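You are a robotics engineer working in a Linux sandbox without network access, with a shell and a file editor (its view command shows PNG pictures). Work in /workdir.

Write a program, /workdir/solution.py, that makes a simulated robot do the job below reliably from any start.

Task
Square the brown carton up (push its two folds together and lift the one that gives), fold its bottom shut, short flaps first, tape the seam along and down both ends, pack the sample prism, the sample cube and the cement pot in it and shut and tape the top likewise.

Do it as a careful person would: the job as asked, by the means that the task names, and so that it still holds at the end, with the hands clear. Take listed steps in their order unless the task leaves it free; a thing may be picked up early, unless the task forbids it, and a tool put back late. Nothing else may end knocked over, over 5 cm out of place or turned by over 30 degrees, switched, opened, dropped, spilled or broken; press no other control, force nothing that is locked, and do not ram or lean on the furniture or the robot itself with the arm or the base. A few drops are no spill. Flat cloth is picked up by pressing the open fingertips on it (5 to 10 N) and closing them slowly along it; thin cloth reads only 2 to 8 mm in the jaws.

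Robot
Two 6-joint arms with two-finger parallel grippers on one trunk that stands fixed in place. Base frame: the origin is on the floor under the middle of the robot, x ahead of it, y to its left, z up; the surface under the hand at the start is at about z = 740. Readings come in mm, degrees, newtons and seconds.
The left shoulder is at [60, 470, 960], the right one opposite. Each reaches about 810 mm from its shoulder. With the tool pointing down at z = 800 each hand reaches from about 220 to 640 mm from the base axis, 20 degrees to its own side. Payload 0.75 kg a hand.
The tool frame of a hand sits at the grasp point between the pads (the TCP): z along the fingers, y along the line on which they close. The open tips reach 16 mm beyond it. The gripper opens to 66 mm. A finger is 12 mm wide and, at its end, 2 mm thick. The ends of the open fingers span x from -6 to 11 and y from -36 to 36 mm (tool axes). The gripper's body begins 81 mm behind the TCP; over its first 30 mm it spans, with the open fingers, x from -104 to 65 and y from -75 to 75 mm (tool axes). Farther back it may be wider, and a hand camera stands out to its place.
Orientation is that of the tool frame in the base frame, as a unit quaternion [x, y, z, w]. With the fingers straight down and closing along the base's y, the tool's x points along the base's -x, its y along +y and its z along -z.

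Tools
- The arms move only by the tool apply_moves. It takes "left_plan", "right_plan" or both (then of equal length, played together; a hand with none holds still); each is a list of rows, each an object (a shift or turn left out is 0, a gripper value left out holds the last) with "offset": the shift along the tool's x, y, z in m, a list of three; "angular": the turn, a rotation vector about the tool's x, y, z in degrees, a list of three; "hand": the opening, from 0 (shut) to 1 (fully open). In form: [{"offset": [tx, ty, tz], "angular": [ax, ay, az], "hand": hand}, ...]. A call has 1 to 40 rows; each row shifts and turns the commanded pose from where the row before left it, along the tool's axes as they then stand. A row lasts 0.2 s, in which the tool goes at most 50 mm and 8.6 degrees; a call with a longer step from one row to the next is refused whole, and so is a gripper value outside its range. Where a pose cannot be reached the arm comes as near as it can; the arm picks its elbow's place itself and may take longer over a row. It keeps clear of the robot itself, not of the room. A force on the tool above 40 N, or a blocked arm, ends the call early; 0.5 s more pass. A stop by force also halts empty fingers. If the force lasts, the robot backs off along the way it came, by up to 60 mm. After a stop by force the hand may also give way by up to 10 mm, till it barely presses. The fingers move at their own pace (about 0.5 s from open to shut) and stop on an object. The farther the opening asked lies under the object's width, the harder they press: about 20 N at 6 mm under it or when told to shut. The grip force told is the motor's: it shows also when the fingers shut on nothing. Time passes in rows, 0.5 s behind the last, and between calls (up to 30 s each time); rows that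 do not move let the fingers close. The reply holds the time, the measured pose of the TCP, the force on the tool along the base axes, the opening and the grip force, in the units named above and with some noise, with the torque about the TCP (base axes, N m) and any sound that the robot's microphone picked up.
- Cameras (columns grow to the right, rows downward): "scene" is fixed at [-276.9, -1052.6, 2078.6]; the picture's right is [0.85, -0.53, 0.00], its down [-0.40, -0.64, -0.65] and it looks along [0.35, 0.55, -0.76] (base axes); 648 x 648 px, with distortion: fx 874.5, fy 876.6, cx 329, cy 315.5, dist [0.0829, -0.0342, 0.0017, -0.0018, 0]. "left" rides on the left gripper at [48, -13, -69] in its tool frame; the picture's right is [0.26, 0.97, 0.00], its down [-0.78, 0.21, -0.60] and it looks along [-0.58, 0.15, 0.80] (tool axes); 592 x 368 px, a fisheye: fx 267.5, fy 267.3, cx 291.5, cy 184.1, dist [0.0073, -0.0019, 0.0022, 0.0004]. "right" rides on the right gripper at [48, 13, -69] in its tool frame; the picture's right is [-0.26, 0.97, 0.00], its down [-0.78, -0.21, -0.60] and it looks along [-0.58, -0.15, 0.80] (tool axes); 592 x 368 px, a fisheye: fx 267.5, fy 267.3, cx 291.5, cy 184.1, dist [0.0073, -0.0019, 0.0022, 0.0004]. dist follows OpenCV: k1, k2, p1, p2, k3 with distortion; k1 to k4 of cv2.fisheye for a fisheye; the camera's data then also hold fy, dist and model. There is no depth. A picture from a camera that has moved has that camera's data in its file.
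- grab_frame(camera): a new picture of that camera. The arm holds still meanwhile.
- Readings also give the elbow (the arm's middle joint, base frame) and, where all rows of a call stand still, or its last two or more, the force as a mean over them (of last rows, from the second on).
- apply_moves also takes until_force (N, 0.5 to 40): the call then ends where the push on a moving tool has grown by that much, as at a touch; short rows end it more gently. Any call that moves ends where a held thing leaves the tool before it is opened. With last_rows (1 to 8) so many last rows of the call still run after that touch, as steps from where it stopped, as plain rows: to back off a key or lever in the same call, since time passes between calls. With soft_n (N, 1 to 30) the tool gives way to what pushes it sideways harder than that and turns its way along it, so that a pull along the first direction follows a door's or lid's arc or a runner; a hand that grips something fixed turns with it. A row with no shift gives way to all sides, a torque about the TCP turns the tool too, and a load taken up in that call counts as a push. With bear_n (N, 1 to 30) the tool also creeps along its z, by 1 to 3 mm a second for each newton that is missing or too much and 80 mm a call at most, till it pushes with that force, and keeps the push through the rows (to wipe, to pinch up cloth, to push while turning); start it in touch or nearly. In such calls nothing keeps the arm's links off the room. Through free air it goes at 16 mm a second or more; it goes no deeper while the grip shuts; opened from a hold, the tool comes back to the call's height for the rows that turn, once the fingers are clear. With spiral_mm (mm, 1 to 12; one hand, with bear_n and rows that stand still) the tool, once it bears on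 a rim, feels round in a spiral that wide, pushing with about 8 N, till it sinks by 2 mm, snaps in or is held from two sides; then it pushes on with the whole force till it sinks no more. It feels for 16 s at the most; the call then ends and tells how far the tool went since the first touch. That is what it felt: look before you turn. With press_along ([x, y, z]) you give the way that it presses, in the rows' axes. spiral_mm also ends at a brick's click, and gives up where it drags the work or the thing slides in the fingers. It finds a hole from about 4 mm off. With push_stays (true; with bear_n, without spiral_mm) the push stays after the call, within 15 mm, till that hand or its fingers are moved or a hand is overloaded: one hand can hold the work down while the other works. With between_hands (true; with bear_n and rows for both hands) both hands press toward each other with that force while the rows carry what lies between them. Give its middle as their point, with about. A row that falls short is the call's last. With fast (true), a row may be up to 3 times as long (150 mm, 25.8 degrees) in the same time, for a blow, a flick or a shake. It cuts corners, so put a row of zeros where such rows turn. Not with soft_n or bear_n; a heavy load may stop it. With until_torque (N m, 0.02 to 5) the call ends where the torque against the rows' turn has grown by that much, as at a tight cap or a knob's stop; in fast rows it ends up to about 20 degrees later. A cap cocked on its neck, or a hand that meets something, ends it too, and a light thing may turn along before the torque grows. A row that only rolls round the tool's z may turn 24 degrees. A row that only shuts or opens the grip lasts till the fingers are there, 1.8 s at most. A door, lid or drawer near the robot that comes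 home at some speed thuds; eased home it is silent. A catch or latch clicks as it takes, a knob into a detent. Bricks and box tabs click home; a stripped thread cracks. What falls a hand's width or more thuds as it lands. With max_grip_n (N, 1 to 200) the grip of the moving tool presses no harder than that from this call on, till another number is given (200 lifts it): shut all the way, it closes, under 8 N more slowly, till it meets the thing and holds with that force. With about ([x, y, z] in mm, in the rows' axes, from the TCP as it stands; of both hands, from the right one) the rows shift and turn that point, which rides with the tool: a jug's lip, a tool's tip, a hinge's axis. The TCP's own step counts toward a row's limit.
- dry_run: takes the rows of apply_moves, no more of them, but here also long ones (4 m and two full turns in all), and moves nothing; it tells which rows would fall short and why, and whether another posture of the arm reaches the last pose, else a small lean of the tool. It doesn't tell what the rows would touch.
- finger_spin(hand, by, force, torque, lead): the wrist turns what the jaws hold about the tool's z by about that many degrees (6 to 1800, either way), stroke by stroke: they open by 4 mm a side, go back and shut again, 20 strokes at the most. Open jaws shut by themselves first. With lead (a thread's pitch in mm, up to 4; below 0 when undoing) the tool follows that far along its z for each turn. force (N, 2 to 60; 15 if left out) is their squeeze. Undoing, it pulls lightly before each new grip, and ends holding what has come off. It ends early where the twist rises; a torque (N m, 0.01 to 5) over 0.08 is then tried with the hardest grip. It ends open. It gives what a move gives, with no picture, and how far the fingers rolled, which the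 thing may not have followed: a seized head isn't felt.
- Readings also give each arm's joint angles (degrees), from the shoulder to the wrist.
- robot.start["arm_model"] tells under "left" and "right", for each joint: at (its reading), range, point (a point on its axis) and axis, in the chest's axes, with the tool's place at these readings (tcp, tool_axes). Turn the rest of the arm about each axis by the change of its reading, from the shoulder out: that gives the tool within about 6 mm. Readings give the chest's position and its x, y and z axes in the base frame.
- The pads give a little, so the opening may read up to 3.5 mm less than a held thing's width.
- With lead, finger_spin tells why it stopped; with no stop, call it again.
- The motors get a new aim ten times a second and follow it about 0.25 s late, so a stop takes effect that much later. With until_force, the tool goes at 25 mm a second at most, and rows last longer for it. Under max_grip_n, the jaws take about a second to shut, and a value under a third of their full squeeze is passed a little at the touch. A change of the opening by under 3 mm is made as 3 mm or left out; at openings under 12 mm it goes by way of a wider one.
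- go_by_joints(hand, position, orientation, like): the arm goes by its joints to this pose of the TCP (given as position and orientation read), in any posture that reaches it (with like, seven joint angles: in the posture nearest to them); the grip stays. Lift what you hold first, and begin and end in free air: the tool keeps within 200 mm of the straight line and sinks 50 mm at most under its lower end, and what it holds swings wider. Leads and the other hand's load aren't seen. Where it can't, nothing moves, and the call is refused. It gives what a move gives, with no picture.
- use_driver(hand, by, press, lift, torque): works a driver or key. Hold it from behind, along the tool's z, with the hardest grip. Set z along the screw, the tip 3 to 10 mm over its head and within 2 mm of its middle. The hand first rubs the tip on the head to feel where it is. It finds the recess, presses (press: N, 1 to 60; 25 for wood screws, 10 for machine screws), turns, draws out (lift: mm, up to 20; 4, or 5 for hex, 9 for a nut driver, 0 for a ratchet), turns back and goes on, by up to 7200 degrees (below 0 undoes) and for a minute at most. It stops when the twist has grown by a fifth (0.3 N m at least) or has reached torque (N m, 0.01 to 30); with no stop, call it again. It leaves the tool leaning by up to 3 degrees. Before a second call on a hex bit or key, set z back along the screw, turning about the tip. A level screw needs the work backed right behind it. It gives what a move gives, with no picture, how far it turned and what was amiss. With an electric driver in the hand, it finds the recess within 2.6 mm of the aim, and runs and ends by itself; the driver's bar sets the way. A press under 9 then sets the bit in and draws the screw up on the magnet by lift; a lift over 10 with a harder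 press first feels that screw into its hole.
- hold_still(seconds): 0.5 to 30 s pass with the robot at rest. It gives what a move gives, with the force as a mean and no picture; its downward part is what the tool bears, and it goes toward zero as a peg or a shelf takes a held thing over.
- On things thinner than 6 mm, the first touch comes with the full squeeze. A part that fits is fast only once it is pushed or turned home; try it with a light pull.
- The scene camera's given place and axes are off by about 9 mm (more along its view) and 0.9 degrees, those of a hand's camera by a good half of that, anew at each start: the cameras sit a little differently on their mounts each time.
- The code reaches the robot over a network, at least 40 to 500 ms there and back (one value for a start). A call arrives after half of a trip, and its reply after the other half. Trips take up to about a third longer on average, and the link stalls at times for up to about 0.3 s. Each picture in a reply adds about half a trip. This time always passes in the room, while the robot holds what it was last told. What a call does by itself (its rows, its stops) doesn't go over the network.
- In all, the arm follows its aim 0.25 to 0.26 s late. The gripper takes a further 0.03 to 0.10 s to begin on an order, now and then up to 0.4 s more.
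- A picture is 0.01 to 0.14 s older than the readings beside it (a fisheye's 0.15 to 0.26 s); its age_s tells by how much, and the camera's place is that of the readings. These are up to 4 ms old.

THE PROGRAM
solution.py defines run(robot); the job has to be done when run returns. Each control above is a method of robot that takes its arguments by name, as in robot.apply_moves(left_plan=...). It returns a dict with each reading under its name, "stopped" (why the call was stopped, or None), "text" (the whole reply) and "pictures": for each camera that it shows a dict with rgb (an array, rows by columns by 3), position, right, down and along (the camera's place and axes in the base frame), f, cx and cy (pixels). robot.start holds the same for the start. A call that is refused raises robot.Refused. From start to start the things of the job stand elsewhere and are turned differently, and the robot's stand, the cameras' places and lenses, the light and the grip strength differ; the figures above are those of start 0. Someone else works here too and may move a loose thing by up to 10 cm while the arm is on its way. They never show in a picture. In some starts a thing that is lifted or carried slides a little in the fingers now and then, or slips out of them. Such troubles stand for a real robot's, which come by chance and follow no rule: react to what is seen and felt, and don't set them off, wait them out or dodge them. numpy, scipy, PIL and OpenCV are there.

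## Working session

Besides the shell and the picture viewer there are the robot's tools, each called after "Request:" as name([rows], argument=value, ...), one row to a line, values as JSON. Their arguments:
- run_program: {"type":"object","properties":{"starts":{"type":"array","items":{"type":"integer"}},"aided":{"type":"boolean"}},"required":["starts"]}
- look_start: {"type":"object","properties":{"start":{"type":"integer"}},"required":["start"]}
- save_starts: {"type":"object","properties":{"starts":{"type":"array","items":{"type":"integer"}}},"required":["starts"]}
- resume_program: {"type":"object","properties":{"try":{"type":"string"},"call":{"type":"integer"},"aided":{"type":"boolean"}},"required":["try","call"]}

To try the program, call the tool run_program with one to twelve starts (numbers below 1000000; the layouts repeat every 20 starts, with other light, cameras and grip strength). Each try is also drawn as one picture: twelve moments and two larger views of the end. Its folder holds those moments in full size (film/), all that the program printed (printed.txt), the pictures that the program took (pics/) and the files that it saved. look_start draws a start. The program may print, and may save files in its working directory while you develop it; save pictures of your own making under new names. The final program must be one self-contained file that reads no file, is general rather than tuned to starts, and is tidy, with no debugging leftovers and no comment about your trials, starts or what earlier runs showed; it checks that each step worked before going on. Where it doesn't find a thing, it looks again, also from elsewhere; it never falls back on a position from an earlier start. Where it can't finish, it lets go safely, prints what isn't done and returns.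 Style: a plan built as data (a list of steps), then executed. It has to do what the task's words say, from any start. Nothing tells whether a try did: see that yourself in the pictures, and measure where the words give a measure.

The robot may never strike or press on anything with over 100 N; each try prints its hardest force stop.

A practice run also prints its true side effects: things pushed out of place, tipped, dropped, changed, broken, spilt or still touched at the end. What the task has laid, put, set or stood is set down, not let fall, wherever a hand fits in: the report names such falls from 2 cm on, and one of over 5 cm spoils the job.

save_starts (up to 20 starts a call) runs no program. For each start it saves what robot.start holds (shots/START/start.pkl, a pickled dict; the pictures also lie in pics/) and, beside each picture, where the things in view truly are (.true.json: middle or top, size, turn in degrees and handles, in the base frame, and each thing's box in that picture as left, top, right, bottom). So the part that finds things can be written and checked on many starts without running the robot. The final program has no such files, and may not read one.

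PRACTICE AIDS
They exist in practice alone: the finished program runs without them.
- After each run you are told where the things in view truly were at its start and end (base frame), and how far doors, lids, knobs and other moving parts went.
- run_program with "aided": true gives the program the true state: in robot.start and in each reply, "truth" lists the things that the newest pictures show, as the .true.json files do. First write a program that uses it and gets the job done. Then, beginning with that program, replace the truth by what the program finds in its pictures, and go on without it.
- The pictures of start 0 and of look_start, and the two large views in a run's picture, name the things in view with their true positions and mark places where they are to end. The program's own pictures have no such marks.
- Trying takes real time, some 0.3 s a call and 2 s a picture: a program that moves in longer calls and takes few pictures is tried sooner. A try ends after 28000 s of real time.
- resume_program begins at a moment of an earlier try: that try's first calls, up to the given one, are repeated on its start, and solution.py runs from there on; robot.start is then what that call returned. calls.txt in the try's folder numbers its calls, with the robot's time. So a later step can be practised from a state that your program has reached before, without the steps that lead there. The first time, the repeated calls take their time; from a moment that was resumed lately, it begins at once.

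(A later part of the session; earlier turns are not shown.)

```bash
cd /workdir && ls runs | tail -5 && wc -l solution.py src/*
```

```text
112_start54
112_start55
112_start56
112_start57
112_start58
  2697 solution.py
   161 src/a_head.py
   459 src/b_arm.py
   294 src/c_vision.py
   311 src/d_things.py
   203 src/e_job.py
   284 src/f_goods.py
   438 src/g_carton.py
   362 src/h_tape.py
   107 src/z_plan.py
  5316 total
```

Request:
resume_program(try="runs/112_start51", call=1045, aided=true)

```text
start 51: the program ran to its end; ended at 1730 s after 100 calls; force stops 0; side effects: none; picture: runs/113_start51/film.png
truly, at the start (base frame, mm): sample prism middle [659.0, 99.0, 760.0], turned 51.0 degrees; brown carton inside top [379.0, -144.0, 828.0], turned -99.0 degrees; sample cube middle [403.0, 93.0, 765.0], turned 10.0 degrees; cement pot middle [538.0, 189.0, 763.0], turned 44.0 degrees; brown carton front bottom flap middle [330.0, -136.0, 742.0], turned to 0.0 degrees (shut 90.0, open 0.0); brown carton back bottom flap middle [304.0, -304.0, 752.0], turned to 0.0 degrees (shut 90.0, open 0.0); brown carton back wall middle [402.0, -320.0, 752.0], turned to 178.0 degrees (shut 90.0, open 0.0); brown carton left bottom flap middle [340.0, -102.0, 749.0], turned to 0.0 degrees (shut 90.0, open 0.0); brown carton left wall middle [434.0, -117.0, 749.0], turned to 2.0 degrees (shut 90.0, open 0.0); brown carton right bottom flap middle [303.0, -340.0, 745.0], turned to -0.0 degrees (shut 90.0, open 0.0); brown carton right wall middle [396.0, -354.0, 745.0], turned to 2.0 degrees (shut 90.0, open 0.0); brown carton front top flap middle [526.0, -167.0, 742.0], turned to 0.0 degrees (shut 90.0, open 0.0); brown carton back top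 flap middle [500.0, -335.0, 752.0], turned to 0.0 degrees (shut 90.0, open 0.0); brown carton left top flap middle [527.0, -132.0, 749.0], turned to 0.0 degrees (shut 90.0, open 0.0); brown carton right top flap middle [490.0, -369.0, 745.0], turned to -0.0 degrees (shut 90.0, open 0.0); blue tape gun middle [431.0, -580.0, 769.0], turned 10.0 degrees
truly, at the end (base frame, mm): brown carton middle [420.0, -73.0, 797.0], turned -90.0 degrees; blue tape gun middle [431.0, -582.0, 769.0], turned 8.0 degrees; brown carton right top flap middle [332.0, -155.0, 849.0], turned to 90.0 degrees (shut 90.0, open 0.0)
truly, parts that move: brown carton front bottom flap turns from 90 (shut) to 0 (open) degrees: 0 at the start, 0 to 90.3 on the way, 90 at the end; brown carton back bottom flap turns from 90 (shut) to 0 (open) degrees: 0 at the start, 0 to 90.3 on the way, 90 at the end; brown carton back wall turns from 90 (shut) to 0 (open) degrees: 178 at the start, 45.8 to 178 on the way, 92.3 at the end; brown carton left bottom flap turns from 90 (shut) to 0 (open) degrees: 0 at the start, 0 to 159.3 on the way, 89.7 at the end; brown carton left wall turns from 90 (shut) to 0 (open) degrees: 2 at the start, 2 to 134.2 on the way, 87.7 at the end; brown carton right bottom flap turns from 90 (shut) to 0 (open) degrees: -0 at the start, -0 to 159.1 on the way, 89.7 at the end; brown carton right wall turns from 90 (shut) to 0 (open) degrees: 2 at the start, 2 to 134.2 on the way, 87.7 at the end; brown carton front top flap turns from 90 (shut) to 0 (open) degrees: 0 at the start, -0.1 to 90.8 on the way, 90 at the end
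```

```bash
cd /workdir && cat runs/113_start51/printed.txt | tail -20; dev/k runs/113_start51 | tail -50; cat dev/build | head -70
```

```text
[1046] let go False [-16.5 -63.4 151.5]
[1059] carton upright [334.7 -79.1] -90.7 shear 92 [90 90 90 90] (18,lr,220,0.9) | true [420,-73,797] yaw -90 87.7 90 90 90 90
[1059] ===== gun back again clock 1540 cpu 6
[1073] gun [437.2 -624.1 788.5] 8.2 [0.3 -0.9 0] 524 0.6 [-212,-73,-112,-99,-80,-64,165,-97,-253,-122]
[1073] leaning [(-149,-23),(-72,-20),(-74,-24),(-81,-21),(64,-25),(99,-22),(37,-23),(-112,-24)]
[1073] on 357 524 0.6
[1073] seen blue tape gun [437.2 -624.1] 8.2 None | true [434,-589,789] yaw 9
[1090] gun [430.3 -640.7 740] -3.1 [0 0 1] 616 0.7 [259,37,-45,-27,-159,-61,-37,-169,-88,-61]
[1090] leaning [(267,0),(307,0),(-174,-26),(-9,-15),(-70,-32),(-173,-18),(-172,-22),(120,-3)]
[1090] on 366 616 0.7
[1090] seen blue tape gun [430.3 -640.7] -3.1 None | true [432,-637,769] yaw -3 tilt 0
[1090] handy [True True] [102.4 125.3]
[1095] seen blue tape gun [429.3 -641.0] -3.1 (142,0.9) | true [432,-637,769] yaw -3 tilt 0
[1105] feel right [1.6 0.6 0.8 -0.2 -0.1 0.7 2.7 4.7] 0.7
[1111] gun width 21.8
[1129] seen blue tape gun [429.7 -585.7] 7.1 (172,0.8) | true [431,-582,769] yaw 8 tilt 0
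[1129] ===== check top clock 1710 cpu 68
[1142] carton upright [334.4 -78.4] -90.6 shear 92 [90 90 90 90] (18,lr,267,0.9) | true [420,-73,797] yaw -90 87.7 90 90 90 90
[1142] ===== hands clear clock 1724 cpu 69
[1145] end clock 1730 cpu 69
#!/usr/bin/env python3
"""build [final] [from TRY[:START] STEP] [until STEP] [extra FILE]"""
import sys, glob, os, pickle, re
os.chdir('/workdir'); a = sys.argv[1:]
src = ''.join(open(f).read() for f in sorted(glob.glob('src/[a-z]_*.py')))
if 'final' in a: src = ''.join(l for l in src.splitlines(True) if not l.rstrip().endswith('#dev'))
else:
    src += open('dev/patch.py').read()
    if 'extra' in a: src += open('dev/' + a[a.index('extra') + 1]).read()
    if 'from' in a:
        t, step = a[a.index('from') + 1:][:2]; t = t.split(':')
        d = glob.glob(f'runs/{int(t[0]):03d}_start{t[1] if len(t) > 1 else "*"}')[0]
        s = [s for s in pickle.load(open(d + '/dev.pkl', 'rb'))['states'] if s[0].startswith(step.split('#')[0])][int((step + '#-1').split('#')[1])]
        name = a[a.index('as') + 1] if 'as' in a else s[0]
        src += f'RESUME = {(name, s[1], s[2])!r}\n'; print(d, 'call', s[1], s[0])
    if 'upset' in a: src += 'UPSET = True\n'
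    if 'until' in a: src += f"UNTIL = [s.name for s in PLAN if s.name.startswith({a[a.index('until') + 1]!r})][0]\n"
compile(src, 'solution.py', 'exec'); open('solution.py', 'w').write(src)
```

View /workdir/runs/113_start51/film.png

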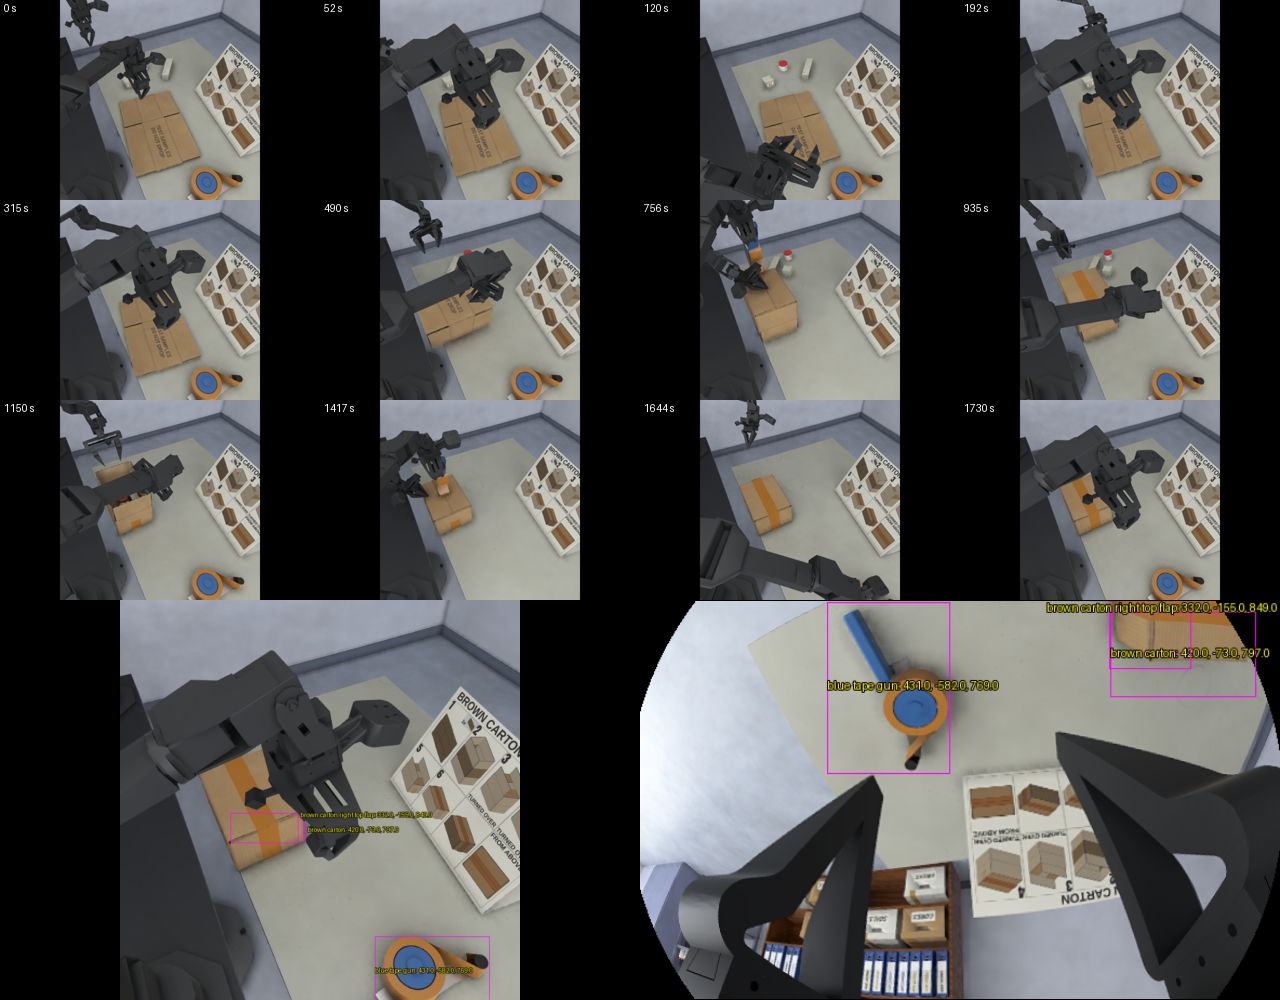

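```bash
cd /workdir; cat src/f_goods.py; dev/build from 112:47 "make room" until open
```

```text
# --------------------------------------------------------------------------------------- goods

LIFT_REACH = {PRISM.name: 520, CUBE.name: 610, POT.name: 630}   # from the left shoulder
GRASP_REACH = 685                                       # up to which the jaws get hold of a cube, however it is turned
PAD_POINT = vec(2, 0, 0)


def reach_of(place):
    return norm(place[..., :2, 3] - shoulder("left")[:2])


def inward(place):
    """The level direction from a place toward the left shoulder."""
    return unit((shoulder("left") - place[:3, 3]) * (1, 1, 0))


def footprint(good, place):
    """Points round a good's foot, for one pose or many."""
    a, b = good.half[:2]
    if good is POT:
        return apply(place, [a * heading(angle) for angle in range(0, 360, 30)])
    return apply(place, [(u, v, 0) for u in np.linspace(-a, a, int(a / 12) + 1) for v in (-b, 0, b)])


def room_from(boxes, points):
    """How far each set of points stays from all the boxes."""
    return np.min([box_distance(*box, points).min(-1) for box in boxes] + [np.full(points.shape[:-2], 1e3)], 0)


def other_things(job, good):
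    return [box for name, box in job.obstacles().items() if name in ("carton", "gun", *job.places) and name != good.name]


def pull_of(good, place):
    """The shift that brings a good near enough to be lifted."""
    excess = reach_of(place) - LIFT_REACH[good.name]
    return inward(place) * (excess + 20) * (excess > 0)


def lane_of(good, place):
    """Boxes that cover a good's way as it is pulled in."""
    return [good.solid.bounds(shifted(place, t * pull_of(good, place))) for t in np.linspace(0, 1, 8)]


def working_room(job):
    """Boxes on the table that the carton and the hands at its ends will need."""
    x = job.spot("upright")[0, 3]
    boxes = [(pose((x, 100, TABLE)), vec(62, 125, 50)), (pose((x, -200, TABLE)), vec(190, 285, 50))]
    return boxes + [Carton(base).bounds for base in sheet_path(job)]


def free_spot(job, good, place, avoid):
    """The spot nearest to a place at which a good can be set down and taken again, outside boxes to avoid if there is any."""
    turns = range(-90, 90, 15) if good is PRISM else (0,)
    x = grid(range(220, 660, 10), range(60, 400, 10), turns)
    bearing = atand(x[:, 1] - shoulder("left")[1], x[:, 0] - shoulder("left")[0])
    spots = pose(x * (1, 1, 0) + TABLE * Z, spin(2, bearing + x[:, 2]))
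    spots = spots[(reach_of(spots) > 290) & (reach_of(spots) < LIFT_REACH[good.name] - 12)]
    points = footprint(good, spots)
    edge = np.minimum(points[..., 0].min(1) - max(job.edges[0], PLATFORM_FRONT + 40), job.edges[1] - points[..., 1].max(1))
    shortfall = 30 * np.maximum(0, 32 - room_from(other_things(job, good), points)) + 30 * np.maximum(0, 18 - edge)
    for weight, boxes in avoid:
        shortfall += weight * np.clip(14 - room_from(boxes, points), 0, 60)
    return spots[np.argmin(shortfall + 0.1 * norm(spots[:, :3, 3] - place[:3, 3]))]


def grasps_of(job, good, lean):
    """Poses in which the left hand can take a good, the best first."""
    place, arm, rated = job.places[good.name], job.left, []
    outward = -inward(place)
    for turn in range(0, 360, {PRISM.name: 180, CUBE.name: 90, POT.name: 30}[good.name]):
        toward, top = heading(yaw_of(place) + turn), place[:3, 3] + (2 * good.half[2] - 4) * Z
        try:
            T = arm.within_reach(lambda angle: pointing(top, toward, 90 - angle, at=PAD_POINT), lean)
        except Trouble:
            continue
        q = arm.joints(T)
        if easy(q) and toward @ outward > -0.35:
            room = job.clearance("left", q, ignore=(good.name, "table", "beyond"))
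            rated.append((min(room, 12) + 4 * toward @ outward - 60 * T[2, 2] - 0.008 * gap(T, arm.goal)[1], T))
    if not rated:
        raise Trouble(f"the {good.name} is out of reach")
    return max(rated, key=lambda r: r[0])[1]


def look_again(job, good, reach=14, least=0.58):
    """Tells whether the left camera shows a good about where it is thought to lie; if not, searches for it."""
    before = job.places[good.name]
    place, found = fit_on_table([job.look("left")], good.solid, before, reach, close=True)
    truth_place(good.name, place, found)  #dev
    if found.share > least and found.count >= 14 and gap(before, place)[0] < 0.75 * reach:
        job.places[good.name] = place
        return True
    job.find_goods([good])
    return False


def hover_over(job, good, target):
    """Takes the left hand over target(), a pose that depends on the good's place, till the good is seen to stay."""
    for least in (0.58, 0.5, 0.42, 0.35):
        job.travel("left", shifted(target(), -65 * target()[:3, 2]))
        if look_again(job, good, least=least) and gap(target(), job.left.goal)[1] < 35:
            return target()
    raise Trouble(f"the {good.name} does not stay in its place")


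def grasp(job, good, lean=0, reach=np.inf):
    """Closes the left hand on a good that lies within a reach."""
    job.grip("left", 1)
    T = hover_over(job, good, lambda: grasps_of(job, good, lean))
    if reach_of(job.places[good.name]) > reach:
        raise Trouble(f"the {good.name} lies too far out to be lifted")
    trim = job.settle("left", shifted(T, -26 * T[:3, 2]))
    place, found = fit_on_table([job.look("left")], good.solid, job.places[good.name], 14, close=True)
    truth_place(good.name, place, found)  #dev
    if found.share < 0.35 or (np.abs(apply(inv(job.places[good.name]), place[:3, 3])) > 3 + good.half / 4).any():
        raise Trouble(f"the {good.name} is no longer under the hand")
    job.settle("left", shifted(T, trim))
    job.grip("left", 0)
    if abs(job.grip("left", 0) - 2 * good.half[1] + 2) > 5:
        raise Trouble(f"the hand has missed the {good.name}")


def open_gently(job):
    for opening in np.linspace(job.left.width / 66 + 0.1, 1, 3):
        job.grip("left", min(opening, 1))


def drag_in_jaws(job, good):
    grasp(job, good)
    pull = pull_of(good, job.places[good.name])
    job.shift("left", pull, speed=8)
    open_gently(job)
    job.places[good.name] = shifted(job.places[good.name], pull)
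    job.shift("left", -70 * job.left.goal[:3, 2])


def drag_by_top(job, good):
    def on_top(part=0.0, above=0.0):
        place = job.places[good.name]
        pull = pull_of(good, place)
        outward = -inward(place)
        point = place[:3, 3] + (2 * good.half[2] + above) * Z + 5 * outward + part * pull
        return job.left.within_reach(lambda lean: pointing(point, outward, 88 - lean))

    job.grip("left", 0)
    hover_over(job, good, on_top)
    pull = pull_of(good, job.places[good.name])
    trim = job.settle("left", on_top(0, 8), axes=(1, 1, 0))
    job.move(speed=8, left=(shifted(on_top(), trim), -14 * Z))
    job.move(speed=8, left=[(shifted(on_top(part), trim), 5.5 * unit(pull) - 14 * Z) for part in np.linspace(0, 1, 6)])
    job.move(speed=8, left=[on_top(1), on_top(1, 70)])
    job.places[good.name] = shifted(job.places[good.name], pull)


def pull_in(job, good):
    """Draws a good that is too far out to be lifted toward the arm: in the jaws if they reach it, else by its top."""
    in_reach = good is not PRISM and reach_of(job.places[good.name]) < GRASP_REACH
    (drag_in_jaws if in_reach else drag_by_top)(job, good)
    look_again(job, good, 28)


def take(job, good, lean=0):
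    """Lifts a good with the left hand."""
    arm = job.left
    grasp(job, good, lean, LIFT_REACH[good.name] + 15)
    hold = inv(arm.tool()) @ job.places.pop(good.name)
    job.holds["left"] = (good, hold)
    centres = apply(hold, [(u, 0, good.half[2]) for u in span(good.half[0] - good.half[1], 30)])
    arm.load, arm.cargo = (good.weight, centres.mean(0)), np.column_stack([centres, [1.3 * good.half[1]] * len(centres)])
    job.shift("left", 80 * Z + 10 * inward(arm.goal), speed=12)
    truth_hold(job, good)  #dev


def release(job, T):
    """Lowers the left hand to T, where what it holds stands, and lets go gently."""
    arm = job.left
    trim = job.settle("left", shifted(T, 14 * Z))
    job.move(speed=4, left=shifted(T, trim - 2 * Z))
    arm.load = (0.0, NONE)
    job.move(rest=2, left=shifted(T, trim - 2 * Z))
    open_gently(job)
    job.forget_hold("left")


def put_down(job, spot):
    """Carries the held good to a place on the table."""
    good, hold = job.holds["left"]
    log('  aside', good.name, spot[:2, 3], yaw_of(spot))  #dev
    targets = [spot @ pose(NONE, spin(2, turn)) @ inv(hold) for turn in range(0, 360, 180 if good is PRISM else 90)]
    outward = -inward(spot)
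    T = min(targets, key=lambda T: T[:3, 0] @ outward)
    T = job.left.within_reach(lambda lean: turned(T, np.cross(outward, Z), lean, spot[:3, 3]))
    job.travel("left", shifted(T, 80 * Z))
    release(job, T)
    job.places[good.name] = level(*(T @ hold)[:2, 3], TABLE, yaw_of(T @ hold))
    job.shift("left", -70 * T[:3, 2])
    look_again(job, good)


def arrange(job, goods, needed):
    """Brings goods within lifting reach, and all goods out of the needed boxes as far as there is room."""
    put_at, settled = {}, set()
    for _ in range(14):
        lying = [good for good in GOODS if good.name in job.places]
        far = [good for good in lying if pull_of(good, job.places[good.name]).any()]
        lanes = {good.name: lane_of(good, job.places[good.name]) for good in far}

        def within(boxes, good, margin):
            return room_from(boxes, footprint(good, job.places[good.name])) < margin

        def lanes_but(good):
            return [box for name, lane in lanes.items() if name != good.name for box in lane]

        wanted = [good for good in far if good.name in [g.name for g in goods] or within(needed, good, 0)]
        free = [good for good in far if not any(within(lanes[good.name], other, 8) for other in lying if other is not good)]
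        near = [good for good in lying if good.name not in {*lanes, *settled}]
        blocking = [good for good in near if wanted and within(lanes_but(good), good, 8)]
        in_the_way = [good for good in near if within(needed, good, 0)]
        if wanted and free:
            pull_in(job, free[0])
        elif blocking or in_the_way:
            good = max(blocking or in_the_way, key=lambda g: g.half[0])
            spot = free_spot(job, good, job.places[good.name], [(10, lanes_but(good)), (2, needed)])
            if good.name in put_at and gap(spot, put_at[good.name])[0] < 15:
                settled.add(good.name)
                continue
            take(job, good)
            put_down(job, spot)
            put_at[good.name] = spot
        elif wanted:
            pull_in(job, min(wanted, key=lambda g: reach_of(job.places[g.name])))
        else:
            return
    raise Trouble("the goods cannot be brought out of the way")


def make_room(job):
    arrange(job, GOODS, working_room(job))
    job.go_home("left")


# Where each good goes: along and across the carton, and the hand's lean along and across it.
BERTHS = {PRISM.name: (-34, 44.5, 0, 24), CUBE.name: (14, -6, 10, 0), POT.name: (-48, -4, 0, 0)}
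FLOOR = TABLE + 2 * BOARD


def pack(job, good):
    """Sets a good down in the carton; the prism by the far wall, which takes a hand that leans."""
    along, across, lean, tilt = BERTHS[good.name]
    if good.name in job.packed:
        return

    def inside(above, part=1.0):
        base = job.carton.base

        def hand(angle):
            T = turned(pointing(NONE, base[:3, 0], 90 - angle), base[:3, 0], tilt, NONE)
            lowest = footprint(good, T @ hold)[:, 2].min()
            middle = apply(T @ hold, good.half[2] * Z)
            return shifted(T, (apply(base, part * vec(along, across, 0)) - middle) * (1, 1, 0) + (FLOOR + above - lowest) * Z)

        return job.left.within_reach(hand, lean)

    arrange(job, [good], [])
    take(job, good, lean)
    T, hold = job.left.goal, job.holds["left"][1]
    job.travel("left", shifted(T, (1010 - T[2, 3]) * Z + inward(T) * max(0, reach_of(T) - 490)))
    job.approach_at_spot(lambda _: {"left": inside(225, 0.65)}, None)
    job.move(speed=15, left=[inside(160, 0.65), inside(105), inside(40)])
    T = inside(0)
    release(job, T)
    job.move(speed=12, left=[shifted(T, -38 * T[:3, 2]), inside(95, 0.8), inside(215, 0.65)])
    berth = level(*apply(T @ hold, good.half[2] * Z)[:2], FLOOR, yaw_of(T @ hold))
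    view = job.look_at("left", berth[:3, 3], apply(job.carton.base, (-30, -10, 290)))
    top = apply(berth, grid(span(0.6, 0.2), span(0.6, 0.2), (2,)) * good.half)
    uv = view.project(top[view.sees(top)])
    shown = view.sample("red", uv) > 0.08 if good is POT else view.sample("brown", uv) < 0.075
    truth_place(good.name, berth); log('   shown', len(uv), np.mean(shown), np.median(view.sample("brown", uv)), np.median(view.sample("red", uv)))  #dev
    if shown.sum() < 0.6 * len(uv):
        raise Trouble(f"the {good.name} is not seen at its place in the carton")
    job.packed[good.name] = inv(job.carton.base) @ berth


runs/112_start47 call 1509 make room
```

```bash
cd /workdir && dev/build from 112:47 "make room#0" until open
```

```text
runs/112_start47 call 145 make room
```

Request:
resume_program(try="runs/112_start47", call=145, aided=true)

```text
start 47: the program ran to its end; ended at 490 s after 133 calls; force stops 0; side effects: none; picture: runs/114_start47/film.png
truly, at the start (base frame, mm): brown carton middle [307.0, -143.0, 742.0], turned -81.0 degrees; sample prism middle [466.0, 32.0, 760.0], turned -65.0 degrees; brown carton inside top [258.0, -151.0, 828.0], turned -81.0 degrees; sample cube middle [611.0, 36.0, 765.0], turned -141.0 degrees; cement pot middle [461.0, 192.0, 763.0], turned -106.0 degrees; brown carton front top flap middle [404.0, -127.0, 742.0], turned to 0.0 degrees (shut 90.0, open 0.0); brown carton left top flap middle [395.0, -93.0, 749.0], turned to 0.0 degrees (shut 90.0, open 0.0); brown carton left wall middle [301.0, -108.0, 749.0], turned to 2.0 degrees (shut 90.0, open 0.0); brown carton back top flap middle [432.0, -295.0, 752.0], turned to 0.0 degrees (shut 90.0, open 0.0); brown carton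 back wall middle [334.0, -311.0, 752.0], turned to 178.0 degrees (shut 90.0, open 0.0); brown carton front bottom flap middle [209.0, -159.0, 742.0], turned to 0.0 degrees (shut 90.0, open 0.0); brown carton left bottom flap middle [208.0, -124.0, 749.0], turned to 0.0 degrees (shut 90.0, open 0.0); brown carton back bottom flap middle [236.0, -327.0, 752.0], turned to 0.0 degrees (shut 90.0, open 0.0); leaflet middle [726.0, -328.0, 873.0], turned -102.0 degrees
truly, at the end (base frame, mm): brown carton middle [307.0, -143.0, 742.0], turned -81.0 degrees; sample prism middle [315.0, 251.0, 760.0], turned 5.0 degrees; brown carton inside top [258.0, -151.0, 828.0], turned -81.0 degrees; sample cube middle [532.0, 109.0, 765.0], turned -128.0 degrees; cement pot middle [461.0, 192.0, 763.0], turned -106.0 degrees
truly, parts that move: brown carton front top flap turns from 90 (shut) to 0 (open) degrees: 0 at the start, 0 to 0 on the way, 0 at the end; brown carton left top flap turns from 90 (shut) to 0 (open) degrees: 0 at the start, 0 to 0 on the way, 0 at the end; brown carton left wall turns from 90 (shut) to 0 (open) degrees: 2 at the start, 2 to 2 on the way, 2 at the end; brown carton back top flap turns from 90 (shut) to 0 (open) degrees: 0 at the start, 0 to 0 on the way, 0 at the end; brown carton back wall turns from 90 (shut) to 0 (open) degrees: 178 at the start, 178 to 178 on the way, 178 at the end; brown carton front bottom flap turns from 90 (shut) to 0 (open) degrees: 0 at the start, 0 to 0 on the way, 0 at the end; brown carton left bottom flap turns from 90 (shut) to 0 (open) degrees: 0 at the start, 0 to 0 on the way, 0 at the end; brown carton back bottom flap turns from 90 (shut) to 0 (open) degrees: 0 at the start, 0 to 0 on the way, 0 at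 the end
```

```bash
cd /workdir && dev/k runs/114_start47 | cut -c1-200 | tail -70
```

```text
[145] ===== make room clock 0 cpu 0
[150] seen sample prism [468.5 36.8] 115.6 (82,0.9) | true [466,32,760] yaw -65 tilt 0
[158] seen sample prism [405.8 109.4] 115.4 (73,0.8) | true [404,101,760] yaw -65 tilt 0
[163] seen sample cube [610.4 40] 45.1 (58,0.7) | true [611,36,765] yaw -141 tilt 0
[170] seen sample cube [495.7 77.6] 59.0 (18,0.1) | true [590,59,765] yaw -128
[186] candidate sample cube [667.1 -108.8] 0.0 53 0.2
[186] candidate sample cube [654.9 -181.2] 40.2 69 0.2
[186] candidate sample cube [431.2 54.3] 7.9 58 0.3
[186] candidate sample cube [387.9 149.4] 59.2 33 0.2
[205] candidate sample cube [654.9 -110.7] 10.2 60 0.2
[205] candidate sample cube [636.1 -180.8] 66.5 57 0.1
[205] candidate sample cube [392.5 150.8] 74.7 91 0.3
[205] candidate sample cube [407.5 123.2] 67.5 59 0.2
[223] candidate sample cube [662.9 -118.8] 12.1 39 0.2
[223] candidate sample cube [650.0 -182.3] 44.8 27 0.1
[223] candidate sample cube [597.7 59.1] 51.1 133 0.6
[223] candidate sample cube [434.2 52.7] 0.9 85 0.3
[223] seen sample cube [597.7 59.1] 51.1 None | true [590,59,765] yaw -128
[227] seen sample cube [592.6 63.6] 52.9 (49,0.5) | true [590,59,765] yaw -128
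[233] seen sample cube [590.9 63.8] 52.2 (48,0.5) | true [590,59,765] yaw -128
[244] seen sample cube [534.2 113.7] 52.7 (50,0.6) | true [532,109,765] yaw -128
[252] seen sample prism [410.5 101.0] 114.8 (83,0.9) | true [404,101,760] yaw -65 tilt 0
[258] seen sample prism [409.7 101.8] 114.9 (73,0.9) | true [404,101,760] yaw -65 tilt 0
[263] held sample prism [403.9 110.5 837.5] width 39.7 | true [397,110,837] yaw -65 tilt 0
[263] aside sample prism [320 250] 4.7
[277] seen sample prism [319.5 247.2] -175.3 (79,1) | true [315,251,760] yaw 5 tilt 0
[278] ===== open clock 490 cpu 8
[278] end clock 490 cpu 8
```

```bash
cd /workdir; cp -r src src_115; dev/build final; wc -l solution.py; grep -n "truth\|log(\|#dev\|open(" solution.py | head; cat src/z_plan.py
```

```text
2575 solution.py
650:                                "grey": lambda: 0.5 * np.log(total),
983:    def shows_open(self, views, gun):
1709:    if job.carton.upper[[NEAR, FAR]].min() > 70 or was_shut and not shut.shows_open(views, job.gun):
2051:    if tip[2] > TOP + 7 or job.carton.shows_open(views, job.gun):
2421:    if job.carton.shows_open(views, job.gun):
# ---------------------------------------------------------------------------------------- plan

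# After trouble in a step the robot regroups and goes on from the step named as `again`, or from the same one.
# A step that finds its work done passes.
Step = namedtuple("Step", "name action arguments again", defaults=((), None))
PLAN = [
    Step("calibrate", calibrate),
    Step("survey", survey),
    Step("make room", make_room),
    Step("open", open_carton),
    Step("square", square_up, again="open"),
    Step("stand", stand_bottom_up, again="open"),
    Step("centre bottom", centre_carton),
    Step("shut bottom", shut_bottom, again="centre bottom"),
    Step("take gun", take_gun, again="centre bottom"),
    Step("tape bottom", tape_seam, again="centre bottom"),
    Step("gun back", put_gun_back),
    Step("check bottom", check_tape, again="centre bottom"),
    Step("turn upright", turn_upright),
    Step("centre top", centre_carton),
    Step("pack prism", pack, (PRISM,), again="centre top"),
    Step("pack cube", pack, (CUBE,), again="centre top"),
    Step("pack pot", pack, (POT,), again="centre top"),
    Step("shut top", shut_top, again="centre top"),
    Step("take gun again", take_gun, again="centre top"),
    Step("tape top", tape_seam, again="centre top"),
    Step("gun back again", put_gun_back),
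    Step("check top", check_tape, again="centre top"),
    Step("hands clear", Job.go_home),
]
TRIES = 5
FAULTS = (Trouble, ValueError, ArithmeticError, LookupError)


def withdraw(job, side):
    """Draws a hand back from whatever it is at, and up."""
    arm = job.arms[side]
    with suppress(Trouble):
        job.move(speed=5, **{side: arm.goal})
    if side not in job.holds and arm.width > 5:
        job.grip(side, 1)
    for _ in range(3):
        back, up = -45 * arm.goal[:3, 2], 60 * Z
        ways = ((up, up / 2 + back), (up,), (back,)) if back[2] > 20 else ((back, up), (back,), (up,))
        for steps in ways if job.clearance(side, arm.aim) < 20 else ():
            with suppress(Trouble):
                job.shift(side, *steps, speed=12)
                break


def let_go(job):
    """Sets down what the hands still hold and takes them out of the way, but for one that holds the seam."""
    job.call("hold_still", seconds=2)
    for side in [side for side in job.holds if job.arms[side].width < 10]:
        job.forget_hold(side)
    log('  let go', job.pressing, job.carton and apply(inv(job.carton.frame), job.left.tip))  #dev
    if job.pressing and abs(apply(inv(job.carton.frame), job.left.tip)[2] - TOP) > 9:
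        job.pressing = False
        job.relax("left")
    free = SIDES[job.pressing:]
    for side in free:
        withdraw(job, side)
    if "left" in job.holds:
        good, hold = job.holds["left"]
        put_down(job, free_spot(job, good, job.left.goal @ hold, [(2, working_room(job))]))
    if "right" in job.holds:
        lay_gun_down(job)
    job.go_home(*free)


def regroup(job):
    """Frees the hands after trouble, and finds again what may have moved."""
    let_go(job)
    if job.gun_home is None:
        return
    if not job.pressing:
        find_carton(job)
        lost = [good for good in GOODS if good.name not in job.places and good.name not in job.packed]
        if lost:
            job.find_goods(lost)


def run(robot):
    job, troubles, names = Job(robot), Counter(), [step.name for step in PLAN]
    number, done, upset = 0, 0, False
    while number < len(PLAN) and max(troubles.values(), default=0) < TRIES:
        step = PLAN[number]
        if skip_step(job, number, step): number += 1; continue  #dev
        try:
            if upset:
                regroup(job)
                upset = False
            step.action(job, *step.arguments)
            number += 1
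            done = max(done, number)
        except FAULTS as trouble:
            log('TROUBLE', trouble if isinstance(trouble, Trouble) else traceback.format_exc())  #dev
            print(f"{step.name}: {trouble}")
            troubles[step.name] += 1
            if step.again and not upset:
                number = names.index(step.again)
            upset = True
    if number < len(PLAN):
        job.pressing = False
        with suppress(*FAULTS):
            let_go(job)
        print("not done:", "; ".join(names[done:]))
```

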